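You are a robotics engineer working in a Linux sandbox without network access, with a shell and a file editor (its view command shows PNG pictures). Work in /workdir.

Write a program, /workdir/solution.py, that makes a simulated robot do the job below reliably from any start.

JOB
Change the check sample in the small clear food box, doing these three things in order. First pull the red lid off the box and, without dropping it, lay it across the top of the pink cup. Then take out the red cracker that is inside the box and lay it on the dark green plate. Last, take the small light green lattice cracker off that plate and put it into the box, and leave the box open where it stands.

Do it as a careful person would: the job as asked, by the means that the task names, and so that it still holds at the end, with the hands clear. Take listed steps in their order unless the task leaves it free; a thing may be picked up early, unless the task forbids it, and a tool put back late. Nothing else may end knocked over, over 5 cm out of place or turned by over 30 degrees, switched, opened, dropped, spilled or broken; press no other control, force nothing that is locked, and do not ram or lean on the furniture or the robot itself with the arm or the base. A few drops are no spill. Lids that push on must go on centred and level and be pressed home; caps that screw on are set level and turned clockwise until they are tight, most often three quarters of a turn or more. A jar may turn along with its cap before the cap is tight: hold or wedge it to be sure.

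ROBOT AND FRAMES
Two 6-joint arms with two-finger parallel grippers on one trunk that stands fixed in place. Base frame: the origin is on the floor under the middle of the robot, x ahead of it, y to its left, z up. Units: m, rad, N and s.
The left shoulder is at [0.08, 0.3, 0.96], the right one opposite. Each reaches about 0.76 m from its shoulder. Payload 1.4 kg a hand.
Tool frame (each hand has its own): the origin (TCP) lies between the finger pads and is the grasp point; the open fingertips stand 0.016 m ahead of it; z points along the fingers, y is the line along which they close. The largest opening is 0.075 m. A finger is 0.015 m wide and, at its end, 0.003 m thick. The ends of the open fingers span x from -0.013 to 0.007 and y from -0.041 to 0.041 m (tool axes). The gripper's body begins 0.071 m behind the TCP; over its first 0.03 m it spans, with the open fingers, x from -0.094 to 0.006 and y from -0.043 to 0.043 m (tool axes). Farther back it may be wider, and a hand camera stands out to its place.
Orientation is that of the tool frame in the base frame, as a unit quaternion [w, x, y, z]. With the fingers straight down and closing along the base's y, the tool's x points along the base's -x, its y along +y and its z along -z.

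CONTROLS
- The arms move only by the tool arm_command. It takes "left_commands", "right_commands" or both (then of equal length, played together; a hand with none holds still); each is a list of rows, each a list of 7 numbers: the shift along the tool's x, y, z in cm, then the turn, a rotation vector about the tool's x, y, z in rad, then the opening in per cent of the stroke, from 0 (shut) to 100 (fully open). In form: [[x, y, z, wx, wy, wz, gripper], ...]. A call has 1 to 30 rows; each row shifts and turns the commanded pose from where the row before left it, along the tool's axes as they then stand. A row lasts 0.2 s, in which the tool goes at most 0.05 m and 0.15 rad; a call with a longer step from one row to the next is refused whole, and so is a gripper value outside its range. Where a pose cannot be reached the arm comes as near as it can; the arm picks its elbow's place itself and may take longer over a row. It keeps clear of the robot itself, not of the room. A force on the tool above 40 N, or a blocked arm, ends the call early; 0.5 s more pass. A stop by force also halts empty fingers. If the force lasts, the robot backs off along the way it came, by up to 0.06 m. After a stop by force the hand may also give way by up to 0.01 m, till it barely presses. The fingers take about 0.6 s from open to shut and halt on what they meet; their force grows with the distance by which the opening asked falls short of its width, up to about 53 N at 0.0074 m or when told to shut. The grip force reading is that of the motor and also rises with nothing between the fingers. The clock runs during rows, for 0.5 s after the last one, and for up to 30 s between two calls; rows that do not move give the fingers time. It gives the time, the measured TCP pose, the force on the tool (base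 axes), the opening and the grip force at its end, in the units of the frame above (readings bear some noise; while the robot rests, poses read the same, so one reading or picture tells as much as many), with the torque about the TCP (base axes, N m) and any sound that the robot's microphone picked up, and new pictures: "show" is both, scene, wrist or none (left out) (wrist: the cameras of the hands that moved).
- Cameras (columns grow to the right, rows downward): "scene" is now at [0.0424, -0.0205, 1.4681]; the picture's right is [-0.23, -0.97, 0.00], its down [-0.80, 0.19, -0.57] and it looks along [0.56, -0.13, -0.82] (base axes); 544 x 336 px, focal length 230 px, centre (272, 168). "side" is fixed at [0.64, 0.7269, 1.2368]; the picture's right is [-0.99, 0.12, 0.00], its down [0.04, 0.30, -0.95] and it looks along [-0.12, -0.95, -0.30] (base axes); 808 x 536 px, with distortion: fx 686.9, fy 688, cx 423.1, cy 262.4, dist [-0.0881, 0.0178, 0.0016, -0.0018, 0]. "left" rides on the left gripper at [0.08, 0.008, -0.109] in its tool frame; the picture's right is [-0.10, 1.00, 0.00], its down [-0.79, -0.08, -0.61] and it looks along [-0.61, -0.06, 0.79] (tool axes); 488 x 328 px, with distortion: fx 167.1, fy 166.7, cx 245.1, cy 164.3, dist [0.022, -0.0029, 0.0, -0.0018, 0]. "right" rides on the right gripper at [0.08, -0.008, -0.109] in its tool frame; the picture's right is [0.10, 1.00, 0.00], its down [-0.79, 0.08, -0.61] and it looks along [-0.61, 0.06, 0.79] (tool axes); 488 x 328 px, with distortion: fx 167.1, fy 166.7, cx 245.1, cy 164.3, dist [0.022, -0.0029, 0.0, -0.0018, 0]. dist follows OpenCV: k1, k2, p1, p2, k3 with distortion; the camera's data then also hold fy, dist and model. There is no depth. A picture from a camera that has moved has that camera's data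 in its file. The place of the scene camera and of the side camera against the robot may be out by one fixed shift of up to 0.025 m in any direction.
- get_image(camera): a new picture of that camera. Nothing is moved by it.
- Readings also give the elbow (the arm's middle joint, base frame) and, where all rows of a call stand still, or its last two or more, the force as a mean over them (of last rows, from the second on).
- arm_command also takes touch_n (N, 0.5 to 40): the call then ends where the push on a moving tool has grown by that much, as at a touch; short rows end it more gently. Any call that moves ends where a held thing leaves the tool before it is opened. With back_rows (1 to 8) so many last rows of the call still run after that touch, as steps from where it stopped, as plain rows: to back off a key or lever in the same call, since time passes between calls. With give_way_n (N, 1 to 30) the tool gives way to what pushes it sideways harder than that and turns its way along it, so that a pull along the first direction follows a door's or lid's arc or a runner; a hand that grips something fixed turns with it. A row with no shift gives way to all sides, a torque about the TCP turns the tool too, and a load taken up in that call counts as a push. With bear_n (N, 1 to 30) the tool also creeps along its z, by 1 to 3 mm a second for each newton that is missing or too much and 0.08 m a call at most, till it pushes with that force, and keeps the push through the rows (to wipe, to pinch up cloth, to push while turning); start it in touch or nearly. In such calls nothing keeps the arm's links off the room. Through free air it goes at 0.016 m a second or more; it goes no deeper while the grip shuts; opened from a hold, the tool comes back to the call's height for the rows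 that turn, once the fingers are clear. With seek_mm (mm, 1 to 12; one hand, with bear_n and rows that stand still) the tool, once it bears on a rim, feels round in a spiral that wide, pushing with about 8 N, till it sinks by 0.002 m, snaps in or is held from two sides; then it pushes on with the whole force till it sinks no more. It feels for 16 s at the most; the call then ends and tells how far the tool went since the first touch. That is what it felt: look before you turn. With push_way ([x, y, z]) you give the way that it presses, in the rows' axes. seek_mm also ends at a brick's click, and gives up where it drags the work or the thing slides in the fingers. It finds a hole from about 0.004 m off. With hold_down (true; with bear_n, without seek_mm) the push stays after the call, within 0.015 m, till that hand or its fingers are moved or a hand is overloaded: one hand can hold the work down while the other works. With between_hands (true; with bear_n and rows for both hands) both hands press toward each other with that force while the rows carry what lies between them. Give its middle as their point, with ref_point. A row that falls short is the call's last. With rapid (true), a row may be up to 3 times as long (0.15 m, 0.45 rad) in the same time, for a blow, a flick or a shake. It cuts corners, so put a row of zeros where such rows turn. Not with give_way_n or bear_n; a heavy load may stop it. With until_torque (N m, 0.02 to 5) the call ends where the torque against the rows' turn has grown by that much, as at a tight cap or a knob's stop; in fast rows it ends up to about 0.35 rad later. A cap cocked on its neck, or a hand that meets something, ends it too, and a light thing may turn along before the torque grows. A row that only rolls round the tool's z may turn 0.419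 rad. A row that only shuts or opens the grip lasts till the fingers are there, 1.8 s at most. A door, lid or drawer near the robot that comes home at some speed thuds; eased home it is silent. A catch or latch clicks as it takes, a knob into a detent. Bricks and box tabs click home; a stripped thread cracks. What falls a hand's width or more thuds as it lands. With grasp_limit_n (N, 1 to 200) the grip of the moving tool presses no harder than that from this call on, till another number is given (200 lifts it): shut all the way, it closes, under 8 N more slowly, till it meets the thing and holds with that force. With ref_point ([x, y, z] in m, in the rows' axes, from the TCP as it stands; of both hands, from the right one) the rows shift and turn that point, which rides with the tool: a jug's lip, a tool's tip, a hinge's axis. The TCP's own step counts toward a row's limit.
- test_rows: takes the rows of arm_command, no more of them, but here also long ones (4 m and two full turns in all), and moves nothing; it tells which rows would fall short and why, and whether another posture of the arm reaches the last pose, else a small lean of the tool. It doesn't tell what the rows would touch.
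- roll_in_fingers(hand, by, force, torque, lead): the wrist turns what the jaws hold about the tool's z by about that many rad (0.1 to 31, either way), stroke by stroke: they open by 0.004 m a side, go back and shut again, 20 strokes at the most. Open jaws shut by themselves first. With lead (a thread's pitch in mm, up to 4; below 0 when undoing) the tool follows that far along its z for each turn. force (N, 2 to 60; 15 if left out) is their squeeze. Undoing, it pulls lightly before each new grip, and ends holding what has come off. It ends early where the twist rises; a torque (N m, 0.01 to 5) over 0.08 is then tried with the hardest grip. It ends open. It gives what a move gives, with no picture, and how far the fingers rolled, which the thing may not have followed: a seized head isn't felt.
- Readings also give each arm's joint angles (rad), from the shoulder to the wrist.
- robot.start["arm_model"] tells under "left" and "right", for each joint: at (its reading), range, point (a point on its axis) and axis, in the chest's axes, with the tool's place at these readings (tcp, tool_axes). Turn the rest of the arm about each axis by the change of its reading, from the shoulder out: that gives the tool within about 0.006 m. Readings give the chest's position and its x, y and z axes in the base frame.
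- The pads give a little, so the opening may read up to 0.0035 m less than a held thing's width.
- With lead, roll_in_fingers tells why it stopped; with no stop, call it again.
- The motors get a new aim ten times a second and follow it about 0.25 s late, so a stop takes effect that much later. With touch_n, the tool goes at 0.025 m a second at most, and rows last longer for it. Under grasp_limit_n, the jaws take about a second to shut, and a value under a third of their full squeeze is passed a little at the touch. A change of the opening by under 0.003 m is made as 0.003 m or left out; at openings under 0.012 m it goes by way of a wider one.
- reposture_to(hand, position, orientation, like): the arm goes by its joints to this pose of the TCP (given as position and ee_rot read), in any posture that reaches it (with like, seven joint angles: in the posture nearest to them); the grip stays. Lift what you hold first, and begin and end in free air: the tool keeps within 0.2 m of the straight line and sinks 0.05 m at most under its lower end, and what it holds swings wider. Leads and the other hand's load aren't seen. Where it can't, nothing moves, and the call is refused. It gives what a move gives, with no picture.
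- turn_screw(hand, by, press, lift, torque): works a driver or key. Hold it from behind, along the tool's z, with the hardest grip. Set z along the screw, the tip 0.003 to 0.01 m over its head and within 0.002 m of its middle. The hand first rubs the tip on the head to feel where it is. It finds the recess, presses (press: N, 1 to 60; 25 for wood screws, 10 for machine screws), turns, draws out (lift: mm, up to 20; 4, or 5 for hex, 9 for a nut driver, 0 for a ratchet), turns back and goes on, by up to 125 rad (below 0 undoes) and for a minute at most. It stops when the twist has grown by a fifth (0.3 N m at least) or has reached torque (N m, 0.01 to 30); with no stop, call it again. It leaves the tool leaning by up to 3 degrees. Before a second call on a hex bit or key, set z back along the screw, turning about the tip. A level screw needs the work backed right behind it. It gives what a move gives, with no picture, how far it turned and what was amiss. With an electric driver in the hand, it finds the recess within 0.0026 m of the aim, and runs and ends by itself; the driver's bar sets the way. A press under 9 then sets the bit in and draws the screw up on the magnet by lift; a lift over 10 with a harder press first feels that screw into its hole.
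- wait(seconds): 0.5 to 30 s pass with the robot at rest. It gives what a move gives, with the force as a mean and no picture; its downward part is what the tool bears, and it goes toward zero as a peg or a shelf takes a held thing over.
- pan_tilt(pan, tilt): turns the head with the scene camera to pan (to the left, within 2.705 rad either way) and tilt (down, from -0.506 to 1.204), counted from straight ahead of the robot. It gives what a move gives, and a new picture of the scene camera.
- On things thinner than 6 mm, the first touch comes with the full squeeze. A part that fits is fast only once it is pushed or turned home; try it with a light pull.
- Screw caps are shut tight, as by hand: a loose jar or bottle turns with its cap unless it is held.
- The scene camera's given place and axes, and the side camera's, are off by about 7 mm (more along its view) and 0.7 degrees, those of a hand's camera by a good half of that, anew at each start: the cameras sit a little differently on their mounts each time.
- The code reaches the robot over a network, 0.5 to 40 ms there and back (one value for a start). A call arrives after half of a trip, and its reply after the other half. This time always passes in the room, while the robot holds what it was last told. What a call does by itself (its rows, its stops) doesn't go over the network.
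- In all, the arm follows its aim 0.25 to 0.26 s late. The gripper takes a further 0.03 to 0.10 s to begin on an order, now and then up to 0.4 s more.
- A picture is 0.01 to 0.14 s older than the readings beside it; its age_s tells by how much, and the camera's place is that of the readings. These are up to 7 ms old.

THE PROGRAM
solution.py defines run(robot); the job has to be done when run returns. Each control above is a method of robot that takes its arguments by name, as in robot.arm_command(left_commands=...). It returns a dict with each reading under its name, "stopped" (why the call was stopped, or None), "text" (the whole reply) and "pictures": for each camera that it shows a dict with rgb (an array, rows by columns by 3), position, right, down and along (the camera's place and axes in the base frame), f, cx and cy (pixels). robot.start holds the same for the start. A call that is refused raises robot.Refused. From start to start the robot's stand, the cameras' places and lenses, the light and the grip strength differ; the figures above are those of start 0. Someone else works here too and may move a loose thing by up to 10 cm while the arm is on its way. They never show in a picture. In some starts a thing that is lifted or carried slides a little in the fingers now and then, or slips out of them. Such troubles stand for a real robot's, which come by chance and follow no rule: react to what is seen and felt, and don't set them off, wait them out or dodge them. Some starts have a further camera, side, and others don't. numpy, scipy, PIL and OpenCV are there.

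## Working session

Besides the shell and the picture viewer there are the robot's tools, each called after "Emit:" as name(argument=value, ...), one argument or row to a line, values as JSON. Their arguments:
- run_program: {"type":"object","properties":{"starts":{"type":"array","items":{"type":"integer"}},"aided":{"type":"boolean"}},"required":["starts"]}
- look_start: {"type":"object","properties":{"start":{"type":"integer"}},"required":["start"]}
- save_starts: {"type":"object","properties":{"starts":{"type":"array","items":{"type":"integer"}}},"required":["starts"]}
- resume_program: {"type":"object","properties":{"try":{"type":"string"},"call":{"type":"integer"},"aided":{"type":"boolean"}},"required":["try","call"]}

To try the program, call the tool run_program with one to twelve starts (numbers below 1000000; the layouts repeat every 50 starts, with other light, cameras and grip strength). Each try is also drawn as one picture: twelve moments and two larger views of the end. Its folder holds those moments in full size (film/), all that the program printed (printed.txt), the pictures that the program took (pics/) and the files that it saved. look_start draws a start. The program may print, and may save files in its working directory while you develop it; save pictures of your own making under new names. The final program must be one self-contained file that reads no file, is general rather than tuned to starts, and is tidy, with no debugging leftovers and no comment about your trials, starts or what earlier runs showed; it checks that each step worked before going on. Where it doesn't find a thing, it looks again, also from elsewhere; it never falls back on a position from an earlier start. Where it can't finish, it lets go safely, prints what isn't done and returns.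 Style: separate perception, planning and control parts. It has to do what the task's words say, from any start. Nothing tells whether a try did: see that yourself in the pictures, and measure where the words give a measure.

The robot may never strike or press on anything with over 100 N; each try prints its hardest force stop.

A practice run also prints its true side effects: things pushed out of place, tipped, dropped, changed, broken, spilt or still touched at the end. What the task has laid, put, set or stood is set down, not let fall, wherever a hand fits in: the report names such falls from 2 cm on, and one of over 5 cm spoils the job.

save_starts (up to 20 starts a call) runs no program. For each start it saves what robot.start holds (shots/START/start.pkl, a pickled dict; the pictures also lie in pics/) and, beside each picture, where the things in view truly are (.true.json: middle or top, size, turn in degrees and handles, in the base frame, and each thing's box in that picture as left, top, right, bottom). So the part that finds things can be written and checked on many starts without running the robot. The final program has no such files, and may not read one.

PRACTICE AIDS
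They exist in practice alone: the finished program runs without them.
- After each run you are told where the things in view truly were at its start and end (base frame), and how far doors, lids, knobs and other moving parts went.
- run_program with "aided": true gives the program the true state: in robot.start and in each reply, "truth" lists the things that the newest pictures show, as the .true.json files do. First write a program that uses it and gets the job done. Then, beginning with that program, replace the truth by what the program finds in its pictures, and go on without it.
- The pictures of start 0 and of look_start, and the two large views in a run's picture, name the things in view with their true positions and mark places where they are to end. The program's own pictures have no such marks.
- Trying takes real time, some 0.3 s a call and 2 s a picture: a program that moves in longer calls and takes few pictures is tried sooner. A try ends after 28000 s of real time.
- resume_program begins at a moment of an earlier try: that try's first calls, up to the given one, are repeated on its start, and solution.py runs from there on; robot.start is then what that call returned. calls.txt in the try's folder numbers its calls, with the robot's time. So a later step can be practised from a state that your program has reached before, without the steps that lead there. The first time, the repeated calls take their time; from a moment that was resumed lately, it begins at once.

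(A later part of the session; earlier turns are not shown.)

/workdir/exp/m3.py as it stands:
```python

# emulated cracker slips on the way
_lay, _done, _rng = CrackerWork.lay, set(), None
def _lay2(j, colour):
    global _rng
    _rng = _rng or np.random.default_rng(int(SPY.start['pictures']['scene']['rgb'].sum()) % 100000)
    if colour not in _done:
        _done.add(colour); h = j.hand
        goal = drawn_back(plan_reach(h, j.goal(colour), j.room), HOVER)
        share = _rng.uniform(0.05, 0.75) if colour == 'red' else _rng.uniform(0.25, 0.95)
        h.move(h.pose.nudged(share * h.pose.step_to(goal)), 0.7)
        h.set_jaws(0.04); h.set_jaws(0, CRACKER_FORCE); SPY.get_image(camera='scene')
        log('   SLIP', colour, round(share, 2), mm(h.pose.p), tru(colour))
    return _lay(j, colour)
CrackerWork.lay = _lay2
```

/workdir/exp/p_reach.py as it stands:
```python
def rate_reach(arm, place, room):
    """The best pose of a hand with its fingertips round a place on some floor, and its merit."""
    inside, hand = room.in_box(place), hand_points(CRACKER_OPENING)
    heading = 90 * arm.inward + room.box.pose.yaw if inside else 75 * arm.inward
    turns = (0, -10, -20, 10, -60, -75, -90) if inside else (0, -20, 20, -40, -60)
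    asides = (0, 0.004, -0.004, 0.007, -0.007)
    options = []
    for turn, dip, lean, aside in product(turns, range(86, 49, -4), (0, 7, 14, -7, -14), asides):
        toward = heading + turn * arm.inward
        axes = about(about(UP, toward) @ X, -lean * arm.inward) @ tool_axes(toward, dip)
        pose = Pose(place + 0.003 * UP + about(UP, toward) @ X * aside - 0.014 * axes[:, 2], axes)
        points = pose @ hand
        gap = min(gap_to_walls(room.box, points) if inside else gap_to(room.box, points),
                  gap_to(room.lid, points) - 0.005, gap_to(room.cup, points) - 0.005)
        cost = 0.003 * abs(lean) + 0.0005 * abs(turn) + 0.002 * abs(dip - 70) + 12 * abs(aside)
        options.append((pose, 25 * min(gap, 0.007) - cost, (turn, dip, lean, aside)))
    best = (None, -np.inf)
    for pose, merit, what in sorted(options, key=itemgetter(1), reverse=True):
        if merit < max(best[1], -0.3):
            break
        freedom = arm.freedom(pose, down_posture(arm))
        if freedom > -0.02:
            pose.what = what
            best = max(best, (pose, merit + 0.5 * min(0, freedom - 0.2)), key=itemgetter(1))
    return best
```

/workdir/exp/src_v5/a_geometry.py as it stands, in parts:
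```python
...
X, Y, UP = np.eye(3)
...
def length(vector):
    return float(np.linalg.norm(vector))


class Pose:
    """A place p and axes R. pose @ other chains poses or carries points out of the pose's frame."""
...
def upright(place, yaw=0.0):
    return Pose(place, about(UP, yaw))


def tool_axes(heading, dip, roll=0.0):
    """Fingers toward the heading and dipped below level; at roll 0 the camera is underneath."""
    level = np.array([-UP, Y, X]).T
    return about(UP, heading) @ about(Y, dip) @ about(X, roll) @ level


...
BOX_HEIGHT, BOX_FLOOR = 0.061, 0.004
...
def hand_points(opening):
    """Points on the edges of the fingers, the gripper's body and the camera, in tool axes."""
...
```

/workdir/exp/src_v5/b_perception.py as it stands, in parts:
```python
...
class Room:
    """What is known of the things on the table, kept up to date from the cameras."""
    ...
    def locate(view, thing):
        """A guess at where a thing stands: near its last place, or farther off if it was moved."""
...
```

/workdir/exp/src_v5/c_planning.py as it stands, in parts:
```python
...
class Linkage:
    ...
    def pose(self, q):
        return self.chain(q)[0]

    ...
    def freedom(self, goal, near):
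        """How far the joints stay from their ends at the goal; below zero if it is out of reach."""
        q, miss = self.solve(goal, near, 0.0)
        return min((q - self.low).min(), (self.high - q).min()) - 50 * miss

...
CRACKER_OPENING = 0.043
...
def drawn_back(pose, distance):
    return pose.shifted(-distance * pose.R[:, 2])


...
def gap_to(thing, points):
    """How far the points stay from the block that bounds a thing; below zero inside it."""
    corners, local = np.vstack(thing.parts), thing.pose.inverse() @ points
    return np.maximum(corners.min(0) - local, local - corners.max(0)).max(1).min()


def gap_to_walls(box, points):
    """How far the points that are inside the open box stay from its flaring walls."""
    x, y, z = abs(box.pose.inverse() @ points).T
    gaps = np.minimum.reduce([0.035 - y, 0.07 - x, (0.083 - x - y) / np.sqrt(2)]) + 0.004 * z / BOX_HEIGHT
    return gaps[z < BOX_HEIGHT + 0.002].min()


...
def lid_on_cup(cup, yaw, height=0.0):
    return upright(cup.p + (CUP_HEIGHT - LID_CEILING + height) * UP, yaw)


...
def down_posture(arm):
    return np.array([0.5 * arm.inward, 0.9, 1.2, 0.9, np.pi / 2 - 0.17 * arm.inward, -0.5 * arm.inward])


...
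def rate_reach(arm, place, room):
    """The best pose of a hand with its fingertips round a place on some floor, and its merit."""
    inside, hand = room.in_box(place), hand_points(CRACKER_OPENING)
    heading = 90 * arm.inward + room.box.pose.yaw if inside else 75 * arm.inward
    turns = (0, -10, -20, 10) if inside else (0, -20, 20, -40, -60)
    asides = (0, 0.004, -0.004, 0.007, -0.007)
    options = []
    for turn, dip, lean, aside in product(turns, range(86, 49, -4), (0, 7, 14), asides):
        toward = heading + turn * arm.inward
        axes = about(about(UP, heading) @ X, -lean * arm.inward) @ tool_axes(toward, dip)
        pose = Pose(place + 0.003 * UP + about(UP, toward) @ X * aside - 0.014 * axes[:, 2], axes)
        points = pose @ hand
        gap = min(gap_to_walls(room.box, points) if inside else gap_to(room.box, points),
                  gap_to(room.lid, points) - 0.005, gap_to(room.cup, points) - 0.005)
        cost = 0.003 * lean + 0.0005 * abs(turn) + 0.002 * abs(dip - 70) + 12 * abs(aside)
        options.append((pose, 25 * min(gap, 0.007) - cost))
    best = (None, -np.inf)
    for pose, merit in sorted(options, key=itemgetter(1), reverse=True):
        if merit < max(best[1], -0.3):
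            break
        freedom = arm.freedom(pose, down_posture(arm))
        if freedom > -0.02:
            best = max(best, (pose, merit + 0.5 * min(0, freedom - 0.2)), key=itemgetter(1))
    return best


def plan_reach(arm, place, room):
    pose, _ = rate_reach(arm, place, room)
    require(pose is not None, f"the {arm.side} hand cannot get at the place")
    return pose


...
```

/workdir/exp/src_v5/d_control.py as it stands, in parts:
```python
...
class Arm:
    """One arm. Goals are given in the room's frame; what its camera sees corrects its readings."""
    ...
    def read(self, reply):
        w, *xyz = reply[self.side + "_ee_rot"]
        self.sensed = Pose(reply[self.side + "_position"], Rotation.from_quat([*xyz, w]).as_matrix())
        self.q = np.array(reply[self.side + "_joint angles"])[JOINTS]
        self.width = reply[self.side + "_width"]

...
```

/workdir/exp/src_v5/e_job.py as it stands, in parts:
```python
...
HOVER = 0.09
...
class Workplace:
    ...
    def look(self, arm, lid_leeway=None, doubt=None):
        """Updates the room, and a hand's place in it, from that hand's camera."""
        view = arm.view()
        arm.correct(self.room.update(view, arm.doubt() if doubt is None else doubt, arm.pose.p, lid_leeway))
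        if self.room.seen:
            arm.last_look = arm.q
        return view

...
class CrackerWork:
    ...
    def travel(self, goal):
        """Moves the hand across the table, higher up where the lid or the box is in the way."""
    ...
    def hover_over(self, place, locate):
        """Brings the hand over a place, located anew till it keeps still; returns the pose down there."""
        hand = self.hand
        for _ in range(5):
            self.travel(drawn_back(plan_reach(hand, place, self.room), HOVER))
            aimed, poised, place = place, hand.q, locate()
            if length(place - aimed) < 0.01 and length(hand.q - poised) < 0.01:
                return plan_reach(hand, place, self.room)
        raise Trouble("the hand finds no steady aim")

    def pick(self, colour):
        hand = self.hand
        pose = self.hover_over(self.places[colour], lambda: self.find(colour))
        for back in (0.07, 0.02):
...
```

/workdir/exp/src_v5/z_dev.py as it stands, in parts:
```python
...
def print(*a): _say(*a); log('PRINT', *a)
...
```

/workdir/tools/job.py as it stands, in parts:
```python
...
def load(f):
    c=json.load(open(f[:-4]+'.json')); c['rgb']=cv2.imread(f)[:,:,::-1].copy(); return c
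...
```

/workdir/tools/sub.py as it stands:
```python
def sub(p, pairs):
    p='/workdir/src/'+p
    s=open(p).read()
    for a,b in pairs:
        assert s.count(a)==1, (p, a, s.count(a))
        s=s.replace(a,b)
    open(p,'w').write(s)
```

```bash
cd /workdir && cat > /tmp/t.py <<'EOF'
import sys, pickle, time, numpy as np
src=''.join(open(f'/workdir/src/{f}.py').read() for f in 'a_geometry b_perception c_planning d_control e_job'.split())
exec(src)
class R: start=pickle.load(open('/workdir/shots/0/start.pkl','rb'))
arms=[Arm(R,'right'),Arm(R,'left')]
hand=hand_points(CRACKER_OPENING)
for bx,by,yaw in [(0.5,0.08,-12),(0.45,0.03,-11)]:
    room=Room(); b=np.array([bx,by,0.8]); room.box.pose=upright(b,yaw); room.plate.pose=upright(b+[0.01,-0.21,0]); room.cup.pose=upright(b+[0.16,-0.08,0]); room.lid.pose=lid_on_cup(room.cup.pose,-5)
    for x in (-0.053,-0.042,0.042,0.053):
      place=room.box.pose@[x,0.005,BOX_FLOOR]
      for toward in (0,):
        for dip in (50,60,70,80,86,94,100):
            axes=tool_axes(toward+yaw,dip); pose=Pose(place+0.003*UP-0.014*axes[:,2],axes); pts=pose@hand
            print(bx,by,x,toward,dip,'walls %.0f lid %.0f cup %.0f'%(1e3*gap_to_walls(room.box,pts),1e3*gap_to(room.lid,pts),1e3*gap_to(room.cup,pts)),[round(a.freedom(pose,down_posture(a)),2) for a in arms])
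EOF
python3 /tmp/t.py
```

```text
0.5 0.08 -0.053 0 50 walls -142 lid 111 cup 147 [np.float64(0.46), np.float64(0.93)]
0.5 0.08 -0.053 0 60 walls -116 lid 89 cup 126 [np.float64(0.2), np.float64(1.14)]
0.5 0.08 -0.053 0 70 walls -27 lid 70 cup 106 [np.float64(-0.11), np.float64(1.01)]
0.5 0.08 -0.053 0 80 walls -19 lid 53 cup 90 [np.float64(-0.35), np.float64(0.72)]
0.5 0.08 -0.053 0 86 walls -15 lid 44 cup 80 [np.float64(-0.5), np.float64(0.54)]
0.5 0.08 -0.053 0 94 walls -9 lid 32 cup 69 [np.float64(-0.7), np.float64(0.27)]
0.5 0.08 -0.053 0 100 walls -6 lid 22 cup 60 [np.float64(-0.86), np.float64(-0.02)]
0.5 0.08 -0.042 0 50 walls -131 lid 100 cup 136 [np.float64(0.42), np.float64(0.98)]
0.5 0.08 -0.042 0 60 walls -105 lid 78 cup 115 [np.float64(0.13), np.float64(1.19)]
0.5 0.08 -0.042 0 70 walls -20 lid 60 cup 95 [np.float64(-0.17), np.float64(0.99)]
0.5 0.08 -0.042 0 80 walls -12 lid 43 cup 80 [np.float64(-0.41), np.float64(0.69)]
0.5 0.08 -0.042 0 86 walls -7 lid 35 cup 72 [np.float64(-0.56), np.float64(0.5)]
0.5 0.08 -0.042 0 94 walls -6 lid 22 cup 60 [np.float64(-0.77), np.float64(0.2)]
0.5 0.08 -0.042 0 100 walls -6 lid 12 cup 52 [np.float64(-0.93), np.float64(-0.14)]
0.5 0.08 0.042 0 50 walls -47 lid 27 cup 60 [np.float64(-0.07), np.float64(1.11)]
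0.5 0.08 0.042 0 60 walls -22 lid 12 cup 42 [np.float64(-0.33), np.float64(0.83)]
0.5 0.08 0.042 0 70 walls -9 lid -5 cup 26 [np.float64(-0.61), np.float64(0.47)]
0.5 0.08 0.042 0 80 walls -18 lid -12 cup 10 [np.float64(-0.91), np.float64(-0.12)]
0.5 0.08 0.042 0 86 walls -27 lid -10 cup 2 [np.float64(-1.08), np.float64(-0.38)]
0.5 0.08 0.042 0 94 walls -40 lid -8 cup -10 [np.float64(-1.32), np.float64(-0.73)]
0.5 0.08 0.042 0 100 walls -54 lid -13 cup -15 [np.float64(-1.5), np.float64(-1.0)]
0.5 0.08 0.053 0 50 walls -36 lid 19 cup 52 [np.float64(-0.12), np.float64(1.05)]
0.5 0.08 0.053 0 60 walls -15 lid 2 cup 33 [np.float64(-0.39), np.float64(0.76)]
0.5 0.08 0.053 0 70 walls -16 lid -11 cup 19 [np.float64(-0.68), np.float64(0.35)]
0.5 0.08 0.053 0 80 walls -26 lid -12 cup 7 [np.float64(-0.98), np.float64(-0.22)]
0.5 0.08 0.053 0 86 walls -35 lid -10 cup -2 [np.float64(-1.16), np.float64(-0.49)]
0.5 0.08 0.053 0 94 walls -48 lid -9 cup -15 [np.float64(-1.4), np.float64(-0.84)]
0.5 0.08 0.053 0 100 walls -65 lid -13 cup -24 [np.float64(-1.58), np.float64(-1.1)]
0.45 0.03 -0.053 0 50 walls -142 lid 112 cup 148 [np.float64(0.91), np.float64(0.9)]
0.45 0.03 -0.053 0 60 walls -116 lid 90 cup 127 [np.float64(0.85), np.float64(1.1)]
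0.45 0.03 -0.053 0 70 walls -27 lid 71 cup 107 [np.float64(0.68), np.float64(1.02)]
0.45 0.03 -0.053 0 80 walls -19 lid 54 cup 91 [np.float64(0.49), np.float64(0.76)]
0.45 0.03 -0.053 0 86 walls -15 lid 45 cup 81 [np.float64(0.33), np.float64(0.59)]
0.45 0.03 -0.053 0 94 walls -9 lid 32 cup 69 [np.float64(0.01), np.float64(0.37)]
0.45 0.03 -0.053 0 100 walls -6 lid 22 cup 60 [np.float64(-0.16), np.float64(0.17)]
0.45 0.03 -0.042 0 50 walls -131 lid 101 cup 137 [np.float64(0.92), np.float64(0.95)]
0.45 0.03 -0.042 0 60 walls -105 lid 79 cup 116 [np.float64(0.84), np.float64(1.14)]
0.45 0.03 -0.042 0 70 walls -20 lid 60 cup 96 [np.float64(0.66), np.float64(1.0)]
0.45 0.03 -0.042 0 80 walls -12 lid 44 cup 81 [np.float64(0.43), np.float64(0.73)]
0.45 0.03 -0.042 0 86 walls -7 lid 35 cup 72 [np.float64(0.25), np.float64(0.56)]
0.45 0.03 -0.042 0 94 walls -6 lid 22 cup 60 [np.float64(-0.07), np.float64(0.32)]
0.45 0.03 -0.042 0 100 walls -6 lid 12 cup 52 [np.float64(-0.23), np.float64(0.1)]
0.45 0.03 0.042 0 50 walls -47 lid 27 cup 61 [np.float64(0.74), np.float64(1.19)]
0.45 0.03 0.042 0 60 walls -22 lid 11 cup 43 [np.float64(0.51), np.float64(0.94)]
0.45 0.03 0.042 0 70 walls -9 lid -5 cup 25 [np.float64(0.15), np.float64(0.63)]
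0.45 0.03 0.042 0 80 walls -18 lid -12 cup 9 [np.float64(-0.22), np.float64(0.17)]
0.45 0.03 0.042 0 86 walls -27 lid -10 cup 1 [np.float64(-0.4), np.float64(-0.17)]
0.45 0.03 0.042 0 94 walls -40 lid -8 cup -9 [np.float64(-0.65), np.float64(-0.5)]
0.45 0.03 0.042 0 100 walls -54 lid -13 cup -16 [np.float64(-0.84), np.float64(-0.76)]
0.45 0.03 0.053 0 50 walls -36 lid 18 cup 52 [np.float64(0.7), np.float64(1.13)]
0.45 0.03 0.053 0 60 walls -15 lid 2 cup 33 [np.float64(0.45), np.float64(0.88)]
0.45 0.03 0.053 0 70 walls -16 lid -12 cup 19 [np.float64(0.02), np.float64(0.54)]
0.45 0.03 0.053 0 80 walls -26 lid -12 cup 7 [np.float64(-0.29), np.float64(-0.02)]
0.45 0.03 0.053 0 86 walls -35 lid -10 cup -2 [np.float64(-0.48), np.float64(-0.27)]
0.45 0.03 0.053 0 94 walls -48 lid -9 cup -15 [np.float64(-0.73), np.float64(-0.61)]
0.45 0.03 0.053 0 100 walls -65 lid -13 cup -25 [np.float64(-0.92), np.float64(-0.86)]
```

```bash
cd /workdir && python3 - <<'EOF'
import sys; sys.path.insert(0,'tools')
from sub import sub
sub('c_planning.py', [
("product(turns, range(86, 49, -4), (0, 7, 14), asides)", "product(turns, range(86, 49, -4), (0, 7, -7, 14, -14), asides)"),
("cost = 0.003 * lean +", "cost = 0.003 * abs(lean) +"),
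])
sub('e_job.py', [
("""        hand = self.hand
        for _ in range(5):
            self.travel(drawn_back(plan_reach(hand, place, self.room), HOVER))
            aimed, poised, place = place, hand.q, locate()
            if length(place - aimed) < 0.01 and length(hand.q - poised) < 0.01:
                return plan_reach(hand, place, self.room)
""",
"""        hand = self.hand
        for _ in range(5):
            self.travel(drawn_back(plan_reach(hand, place, self.room), HOVER))
            aimed, poised, place = place, hand.q, locate()
            if length(place - aimed) < 0.01:
                pose = plan_reach(hand, place, self.room)
                if length(hand.q - poised) > 0.01:      # it had to look from elsewhere
                    self.travel(drawn_back(pose, HOVER))
                    self.work.look(hand)
                return pose
"""),
])
EOF
python3 tools/cover.py | head -8; ./dev.sh None "" 1 exp/m3.py
```

```text
0.5 0.08
 l -0.24/ -6                l -0.15/ -4                l  0.01/  3                l  0.15/  7                l  0.02/  3                l -0.09/  3                l -0.23/ -7               
 l -0.24/ -7                l  0.02/  3                l  0.08/  4                l  0.18/ 12                l  0.13/  7                l  0.02/  3                l -0.23/ -7               
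 l -0.26/ -7                l -0.13/ -1                l -0.02/  4                l  0.06/  6                l -0.02/  4                l -0.13/ -1                l -0.25/ -6               
0.5 0.03
 l -0.33/ -8                r -0.17/ -0                r -0.02/  4                l  0.11/  7                l  0.02/  3                l -0.09/  3                l -0.23/ -7               
 l -0.27/ -9                l -0.10/  3                l  0.07/  4                l  0.18/ 12                r  0.13/  7                l  0.02/  3                l -0.23/ -7               
 l -0.30/-10                l -0.15/ -1                l -0.02/  4                l  0.06/  6                l -0.02/  4                l -0.13/ -1                l -0.25/ -6               
```

Emit:
run_program(
  starts=[43,44,45,46,47,48],
  aided=true,
)

```text
start 43: the program ran to its end; ended at 313 s after 252 calls; force stops 0; side effects: none; picture: runs/061_start43/film.png
truly, at the start (base frame, m): food box middle [0.45, 0.08, 0.83], turned 0.0 degrees; cracker middle [0.45, 0.08, 0.812], turned -90.0 degrees; side plate middle [0.46, -0.13, 0.81], turned -90.0 degrees; cracker middle [0.46, -0.13, 0.814], turned -90.0 degrees; marker pen middle [0.58, -0.301, 0.808], turned -90.0 degrees; lid middle [0.45, 0.08, 0.859], turned 0.0 degrees; marker cap middle [0.632, -0.301, 0.809], turned -90.0 degrees; dial middle [0.66, -0.25, 0.848], turned to 0.0 degrees (shut 0.0, open 355.0); kitchen timer middle [0.66, -0.25, 0.817], turned -90.0 degrees; top left chest drawer middle [0.504, 0.244, 0.644], slid to 0.0 (shut 0.0, open 0.343); top right chest drawer middle [0.504, -0.144, 0.644], slid to 0.0 (shut 0.0, open 0.343); tumbler middle [0.73, 0.38, 0.846], turned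 -90.0 degrees; plastic cup middle [0.61, 0.0, 0.85], turned -90.0 degrees; dish cloth middle [0.532, 0.688, 0.801], its own corners [[0.428, 0.797, 0.801], [0.422, 0.59, 0.801], [0.631, 0.583, 0.801], [0.636, 0.79, 0.802]], 100% lying open
truly, at the end (base frame, m): food box middle [0.438, 0.076, 0.83], turned -9.0 degrees; cracker middle [0.419, -0.115, 0.814], turned -98.0 degrees; side plate middle [0.46, -0.13, 0.81], turned -90.0 degrees; cracker middle [0.441, 0.082, 0.812], turned -73.0 degrees; marker pen middle [0.58, -0.301, 0.808], turned -90.0 degrees; marker cap middle [0.632, -0.301, 0.809], turned -90.0 degrees; dial middle [0.66, -0.25, 0.848], turned to 0.0 degrees (shut 0.0, open 355.0); kitchen timer middle [0.66, -0.25, 0.817], turned -90.0 degrees; top left chest drawer middle [0.504, 0.244, 0.644], slid to 0.0 (shut 0.0, open 0.343); tumbler middle [0.73, 0.38, 0.846], turned -90.0 degrees; lid middle [0.611, -0.002, 0.898], turned -5.0 degrees; plastic cup middle [0.61, 0.0, 0.85], turned -90.0 degrees; top right chest drawer middle [0.504, -0.144, 0.644], slid to 0.0 (shut 0.0, open 0.343)
truly, parts that move: dial turns from 0 (shut) to 355 (open) degrees: 0 at the start, 0 to 0 on the way, 0 at the end; top left chest drawer slides from 0 (shut) to 343 (open) mm: 0 at the start, 0 to 0 on the way, 0 at the end; top right chest drawer slides from 0 (shut) to 343 (open) mm: 0 at the start, 0 to 0 on the way, 0 at the end; middle left chest drawer slides from 0 (shut) to 343 (open) mm: 0 at the start, 0 to 0 on the way, 0 at the end; middle right chest drawer slides from 0 (shut) to 343 (open) mm: 0 at the start, 0 to 0 on the way, 0 at the end
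Trying again: the red cracker has moved.
Trying again: the red cracker has slipped from the fingers.
Trying again: the green cracker has slipped from the fingers.
Giving up: the red lid is not in sight. Not done: checking the result.

start 44: the program ran to its end; ended at 372 s after 290 calls; force stops 0; side effects: none; picture: runs/061_start44/film.png
truly, at the start (base frame, m): food box middle [0.45, 0.03, 0.83], turned 0.0 degrees; cracker middle [0.45, 0.03, 0.812], turned -90.0 degrees; side plate middle [0.46, -0.18, 0.81], turned -90.0 degrees; cracker middle [0.46, -0.18, 0.814], turned -90.0 degrees; marker pen middle [0.58, -0.351, 0.808], turned -90.0 degrees; marker cap middle [0.632, -0.351, 0.809], turned -90.0 degrees; dial middle [0.66, -0.3, 0.848], turned to 0.0 degrees (shut 0.0, open 355.0); kitchen timer middle [0.66, -0.3, 0.817], turned -90.0 degrees; lid middle [0.45, 0.03, 0.859], turned 0.0 degrees; top right chest drawer middle [0.504, -0.194, 0.644], slid to 0.0 (shut 0.0, open 0.343); top left chest drawer middle [0.504, 0.194, 0.644], slid to 0.0 (shut 0.0, open 0.343); plastic cup middle [0.61, -0.05, 0.85], turned -90.0 degrees; tumbler middle [0.73, 0.33, 0.846], turned -90.0 degrees; dish cloth middle [0.532, 0.638, 0.801], its own corners [[0.428, 0.747, 0.801], [0.422, 0.54, 0.801], [0.631, 0.533, 0.801], [0.636, 0.74, 0.802]], 100% lying open
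truly, at the end (base frame, m): food box middle [0.444, 0.018, 0.83], turned -13.0 degrees; cracker middle [0.415, -0.146, 0.814], turned -45.0 degrees; side plate middle [0.459, -0.179, 0.81], turned -90.0 degrees; cracker middle [0.452, 0.019, 0.815], turned 89.0 degrees; marker pen middle [0.58, -0.351, 0.808], turned -90.0 degrees; marker cap middle [0.632, -0.351, 0.809], turned -90.0 degrees; dial middle [0.66, -0.3, 0.848], turned to 0.0 degrees (shut 0.0, open 355.0); kitchen timer middle [0.66, -0.3, 0.817], turned -90.0 degrees; lid middle [0.611, -0.052, 0.898], turned 0.0 degrees; tumbler middle [0.73, 0.33, 0.846], turned -90.0 degrees; top left chest drawer middle [0.504, 0.194, 0.644], slid to 0.0 (shut 0.0, open 0.343); plastic cup middle [0.61, -0.05, 0.85], turned -90.0 degrees; top right chest drawer middle [0.504, -0.194, 0.644], slid to 0.0 (shut 0.0, open 0.343); dish cloth middle [0.532, 0.638, 0.801], its own corners [[0.428, 0.747, 0.801], [0.422, 0.54, 0.801], [0.631, 0.533, 0.801], [0.636, 0.74, 0.802]], 100% lying open
truly, parts that move: dial turns from 0 (shut) to 355 (open) degrees: 0 at the start, 0 to 0 on the way, 0 at the end; top right chest drawer slides from 0 (shut) to 343 (open) mm: 0 at the start, 0 to 0 on the way, 0 at the end; top left chest drawer slides from 0 (shut) to 343 (open) mm: 0 at the start, 0 to 0 on the way, 0 at the end; middle left chest drawer slides from 0 (shut) to 343 (open) mm: 0 at the start, 0 to 0 on the way, 0 at the end; middle right chest drawer slides from 0 (shut) to 343 (open) mm: 0 at the start, 0 to 0 on the way, 0 at the end
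Trying again: the red cracker has slipped from the fingers.
Trying again: the green cracker has slipped from the fingers.
Trying again: the fingers have missed the green cracker.
The lid lies on the cup, the red cracker on the plate, the green one in the open box.

start 45: the program ran to its end; ended at 342 s after 268 calls; force stops 0; side effects: cracker was dropped, not set down; cracker was let fall 6 cm into its place; picture: runs/061_start45/film.png
truly, at the start (base frame, m): food box middle [0.45, 0.08, 0.83], turned 0.0 degrees; cracker middle [0.45, 0.08, 0.812], turned -90.0 degrees; side plate middle [0.46, -0.13, 0.81], turned -90.0 degrees; cracker middle [0.46, -0.13, 0.814], turned -90.0 degrees; marker pen middle [0.58, -0.301, 0.808], turned -90.0 degrees; lid middle [0.45, 0.08, 0.859], turned 0.0 degrees; marker cap middle [0.632, -0.301, 0.809], turned -90.0 degrees; top left chest drawer middle [0.504, 0.244, 0.644], slid to 0.0 (shut 0.0, open 0.343); dial middle [0.66, -0.25, 0.848], turned to 0.0 degrees (shut 0.0, open 355.0); kitchen timer middle [0.66, -0.25, 0.817], turned -90.0 degrees; top right chest drawer middle [0.504, -0.144, 0.644], slid to 0.0 (shut 0.0, open 0.343); tumbler middle [0.73, 0.38, 0.846], turned -90.0 degrees; plastic cup middle [0.61, 0.0, 0.85], turned -90.0 degrees; dish cloth middle [0.532, 0.688, 0.801], its own corners [[0.428, 0.797, 0.801], [0.422, 0.59, 0.801], [0.631, 0.583, 0.801], [0.636, 0.79, 0.802]], 100% lying open
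truly, at the end (base frame, m): food box middle [0.448, 0.045, 0.83], turned -6.0 degrees; cracker middle [0.437, -0.095, 0.814], turned 28.0 degrees; side plate middle [0.46, -0.13, 0.81], turned -90.0 degrees; cracker middle [0.441, 0.037, 0.812], turned 150.0 degrees; marker pen middle [0.58, -0.301, 0.808], turned -90.0 degrees; marker cap middle [0.632, -0.301, 0.809], turned -90.0 degrees; dial middle [0.66, -0.25, 0.848], turned to 0.0 degrees (shut 0.0, open 355.0); kitchen timer middle [0.66, -0.25, 0.817], turned -90.0 degrees; top left chest drawer middle [0.504, 0.244, 0.644], slid to 0.0 (shut 0.0, open 0.343); lid middle [0.613, 0.0, 0.898], turned -5.0 degrees; tumbler middle [0.73, 0.38, 0.846], turned -90.0 degrees; plastic cup middle [0.61, 0.0, 0.85], turned -90.0 degrees; top right chest drawer middle [0.504, -0.144, 0.644], slid to 0.0 (shut 0.0, open 0.343)
truly, parts that move: top left chest drawer slides from 0 (shut) to 343 (open) mm: 0 at the start, 0 to 0 on the way, 0 at the end; dial turns from 0 (shut) to 355 (open) degrees: 0 at the start, 0 to 0 on the way, 0 at the end; top right chest drawer slides from 0 (shut) to 343 (open) mm: 0 at the start, 0 to 0 on the way, 0 at the end; middle left chest drawer slides from 0 (shut) to 343 (open) mm: 0 at the start, 0 to 0 on the way, 0 at the end; middle right chest drawer slides from 0 (shut) to 343 (open) mm: 0 at the start, 0 to 0 on the way, 0 at the end
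Trying again: the fingers have missed the red cracker.
Trying again: the red cracker has slipped from the fingers.
Trying again: the green cracker has slipped from the fingers.
The lid lies on the cup, the red cracker on the plate, the green one in the open box.

start 46: the program ran to its end; ended at 302 s after 233 calls; force stops 0; side effects: none; picture: runs/061_start46/film.png
truly, at the start (base frame, m): food box middle [0.45, 0.03, 0.83], turned 0.0 degrees; cracker middle [0.45, 0.03, 0.812], turned -90.0 degrees; side plate middle [0.46, -0.18, 0.81], turned -90.0 degrees; cracker middle [0.46, -0.18, 0.814], turned -90.0 degrees; marker pen middle [0.58, -0.351, 0.808], turned -90.0 degrees; marker cap middle [0.632, -0.351, 0.809], turned -90.0 degrees; dial middle [0.66, -0.3, 0.848], turned to 0.0 degrees (shut 0.0, open 355.0); kitchen timer middle [0.66, -0.3, 0.817], turned -90.0 degrees; lid middle [0.45, 0.03, 0.859], turned 0.0 degrees; top left chest drawer middle [0.504, 0.194, 0.644], slid to 0.0 (shut 0.0, open 0.343); top right chest drawer middle [0.504, -0.194, 0.644], slid to 0.0 (shut 0.0, open 0.343); plastic cup middle [0.61, -0.05, 0.85], turned -90.0 degrees; tumbler middle [0.73, 0.33, 0.846], turned -90.0 degrees; dish cloth middle [0.532, 0.638, 0.801], its own corners [[0.428, 0.747, 0.801], [0.422, 0.54, 0.801], [0.631, 0.533, 0.801], [0.636, 0.74, 0.802]], 100% lying open
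truly, at the end (base frame, m): food box middle [0.451, 0.043, 0.83], turned -9.0 degrees; cracker middle [0.435, -0.144, 0.814], turned -108.0 degrees; side plate middle [0.46, -0.18, 0.81], turned -90.0 degrees; cracker middle [0.455, 0.051, 0.815], turned 43.0 degrees; marker pen middle [0.58, -0.351, 0.808], turned -90.0 degrees; dial middle [0.66, -0.3, 0.848], turned to 0.0 degrees (shut 0.0, open 355.0); marker cap middle [0.632, -0.351, 0.809], turned -90.0 degrees; kitchen timer middle [0.66, -0.3, 0.817], turned -90.0 degrees; lid middle [0.612, -0.051, 0.898], turned 0.0 degrees; plastic cup middle [0.61, -0.05, 0.85], turned -90.0 degrees; tumbler middle [0.73, 0.33, 0.846], turned -90.0 degrees; top right chest drawer middle [0.504, -0.194, 0.644], slid to 0.0 (shut 0.0, open 0.343); top left chest drawer middle [0.504, 0.194, 0.644], slid to 0.0 (shut 0.0, open 0.343); dish cloth middle [0.532, 0.638, 0.801], its own corners [[0.428, 0.747, 0.801], [0.422, 0.54, 0.801], [0.631, 0.533, 0.801], [0.636, 0.74, 0.802]], 100% lying open
truly, parts that move: dial turns from 0 (shut) to 355 (open) degrees: 0 at the start, 0 to 0 on the way, 0 at the end; top left chest drawer slides from 0 (shut) to 343 (open) mm: 0 at the start, 0 to 0 on the way, 0 at the end; top right chest drawer slides from 0 (shut) to 343 (open) mm: 0 at the start, 0 to 0 on the way, 0 at the end; middle left chest drawer slides from 0 (shut) to 343 (open) mm: 0 at the start, 0 to 0 on the way, 0 at the end; middle right chest drawer slides from 0 (shut) to 343 (open) mm: 0 at the start, 0 to 0 on the way, 0 at the end
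Trying again: the red cracker has slipped from the fingers.
Trying again: the fingers have missed the red cracker.
Trying again: the green cracker has slipped from the fingers.
The lid lies on the cup, the red cracker on the plate, the green one in the open box.

start 47: the program ran to its end; ended at 357 s after 280 calls; force stops 0; side effects: cracker was dropped, not set down; cracker was let fall 6 cm into its place; picture: runs/061_start47/film.png
truly, at the start (base frame, m): food box middle [0.45, 0.08, 0.83], turned 0.0 degrees; cracker middle [0.45, 0.08, 0.812], turned -90.0 degrees; side plate middle [0.46, -0.13, 0.81], turned -90.0 degrees; cracker middle [0.46, -0.13, 0.814], turned -90.0 degrees; marker pen middle [0.58, -0.301, 0.808], turned -90.0 degrees; lid middle [0.45, 0.08, 0.859], turned 0.0 degrees; marker cap middle [0.632, -0.301, 0.809], turned -90.0 degrees; top left chest drawer middle [0.504, 0.244, 0.644], slid to 0.0 (shut 0.0, open 0.343); dial middle [0.66, -0.25, 0.848], turned to 0.0 degrees (shut 0.0, open 355.0); kitchen timer middle [0.66, -0.25, 0.817], turned -90.0 degrees; top right chest drawer middle [0.504, -0.144, 0.644], slid to 0.0 (shut 0.0, open 0.343); tumbler middle [0.73, 0.38, 0.846], turned -90.0 degrees; plastic cup middle [0.61, 0.0, 0.85], turned -90.0 degrees; dish cloth middle [0.532, 0.688, 0.801], its own corners [[0.428, 0.797, 0.801], [0.422, 0.59, 0.801], [0.631, 0.583, 0.801], [0.636, 0.79, 0.802]], 100% lying open
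truly, at the end (base frame, m): food box middle [0.447, 0.085, 0.83], turned -8.0 degrees; cracker middle [0.421, -0.105, 0.814], turned 70.0 degrees; side plate middle [0.46, -0.13, 0.81], turned -90.0 degrees; cracker middle [0.443, 0.088, 0.815], turned -86.0 degrees; marker pen middle [0.58, -0.301, 0.808], turned -90.0 degrees; marker cap middle [0.632, -0.301, 0.809], turned -90.0 degrees; dial middle [0.66, -0.25, 0.848], turned to 0.0 degrees (shut 0.0, open 355.0); kitchen timer middle [0.66, -0.25, 0.817], turned -90.0 degrees; top left chest drawer middle [0.504, 0.244, 0.644], slid to 0.0 (shut 0.0, open 0.343); lid middle [0.612, 0.0, 0.898], turned -1.0 degrees; tumbler middle [0.73, 0.38, 0.846], turned -90.0 degrees; top right chest drawer middle [0.504, -0.144, 0.644], slid to 0.0 (shut 0.0, open 0.343); plastic cup middle [0.61, 0.0, 0.85], turned -90.0 degrees
truly, parts that move: top left chest drawer slides from 0 (shut) to 343 (open) mm: 0 at the start, 0 to 0 on the way, 0 at the end; dial turns from 0 (shut) to 355 (open) degrees: 0 at the start, 0 to 0 on the way, 0 at the end; top right chest drawer slides from 0 (shut) to 343 (open) mm: 0 at the start, 0 to 0 on the way, 0 at the end; middle left chest drawer slides from 0 (shut) to 343 (open) mm: 0 at the start, 0 to 0 on the way, 0 at the end; middle right chest drawer slides from 0 (shut) to 343 (open) mm: 0 at the start, 0 to 0 on the way, 0 at the end
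Trying again: the red cracker has slipped from the fingers.
Trying again: the green cracker has slipped from the fingers.
Trying again: the right hand cannot get at the place.
Trying again: the left hand has lost what it held.
The lid lies on the cup, the red cracker on the plate, the green one in the open box.

start 48: the program ran to its end; ended at 333 s after 270 calls; force stops 0; side effects: none; picture: runs/061_start48/film.png
truly, at the start (base frame, m): food box middle [0.45, 0.08, 0.83], turned 0.0 degrees; cracker middle [0.45, 0.08, 0.812], turned -90.0 degrees; side plate middle [0.46, -0.13, 0.81], turned -90.0 degrees; cracker middle [0.46, -0.13, 0.814], turned -90.0 degrees; marker pen middle [0.58, -0.301, 0.808], turned -90.0 degrees; lid middle [0.45, 0.08, 0.859], turned 0.0 degrees; marker cap middle [0.632, -0.301, 0.809], turned -90.0 degrees; top left chest drawer middle [0.504, 0.244, 0.644], slid to 0.0 (shut 0.0, open 0.343); dial middle [0.66, -0.25, 0.848], turned to 0.0 degrees (shut 0.0, open 355.0); kitchen timer middle [0.66, -0.25, 0.817], turned -90.0 degrees; top right chest drawer middle [0.504, -0.144, 0.644], slid to 0.0 (shut 0.0, open 0.343); tumbler middle [0.73, 0.38, 0.846], turned -90.0 degrees; plastic cup middle [0.61, 0.0, 0.85], turned -90.0 degrees; dish cloth middle [0.532, 0.688, 0.801], its own corners [[0.428, 0.797, 0.801], [0.422, 0.59, 0.801], [0.631, 0.583, 0.801], [0.636, 0.79, 0.802]], 100% lying open
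truly, at the end (base frame, m): food box middle [0.448, 0.074, 0.83], turned -12.0 degrees; cracker middle [0.436, -0.086, 0.814], turned -177.0 degrees; side plate middle [0.46, -0.13, 0.81], turned -90.0 degrees; cracker middle [0.446, 0.066, 0.812], turned -155.0 degrees; marker pen middle [0.58, -0.301, 0.808], turned -90.0 degrees; marker cap middle [0.632, -0.301, 0.809], turned -90.0 degrees; dial middle [0.66, -0.25, 0.848], turned to 0.0 degrees (shut 0.0, open 355.0); kitchen timer middle [0.66, -0.25, 0.817], turned -90.0 degrees; top left chest drawer middle [0.504, 0.244, 0.644], slid to 0.0 (shut 0.0, open 0.343); lid middle [0.611, 0.0, 0.898], turned -4.0 degrees; tumbler middle [0.73, 0.38, 0.846], turned -90.0 degrees; plastic cup middle [0.61, 0.0, 0.85], turned -90.0 degrees; top right chest drawer middle [0.504, -0.144, 0.644], slid to 0.0 (shut 0.0, open 0.343)
truly, parts that move: top left chest drawer slides from 0 (shut) to 343 (open) mm: 0 at the start, 0 to 0 on the way, 0 at the end; dial turns from 0 (shut) to 355 (open) degrees: 0 at the start, 0 to 0 on the way, 0 at the end; top right chest drawer slides from 0 (shut) to 343 (open) mm: 0 at the start, 0 to 0 on the way, 0 at the end; middle left chest drawer slides from 0 (shut) to 343 (open) mm: 0 at the start, 0 to 0 on the way, 0 at the end; middle right chest drawer slides from 0 (shut) to 343 (open) mm: 0 at the start, 0 to 0 on the way, 0 at the end
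Trying again: the red cracker has slipped from the fingers.
Trying again: the fingers have missed the red cracker.
Trying again: the green cracker has slipped from the fingers.
The lid lies on the cup, the red cracker on the plate, the green one in the open box.
```

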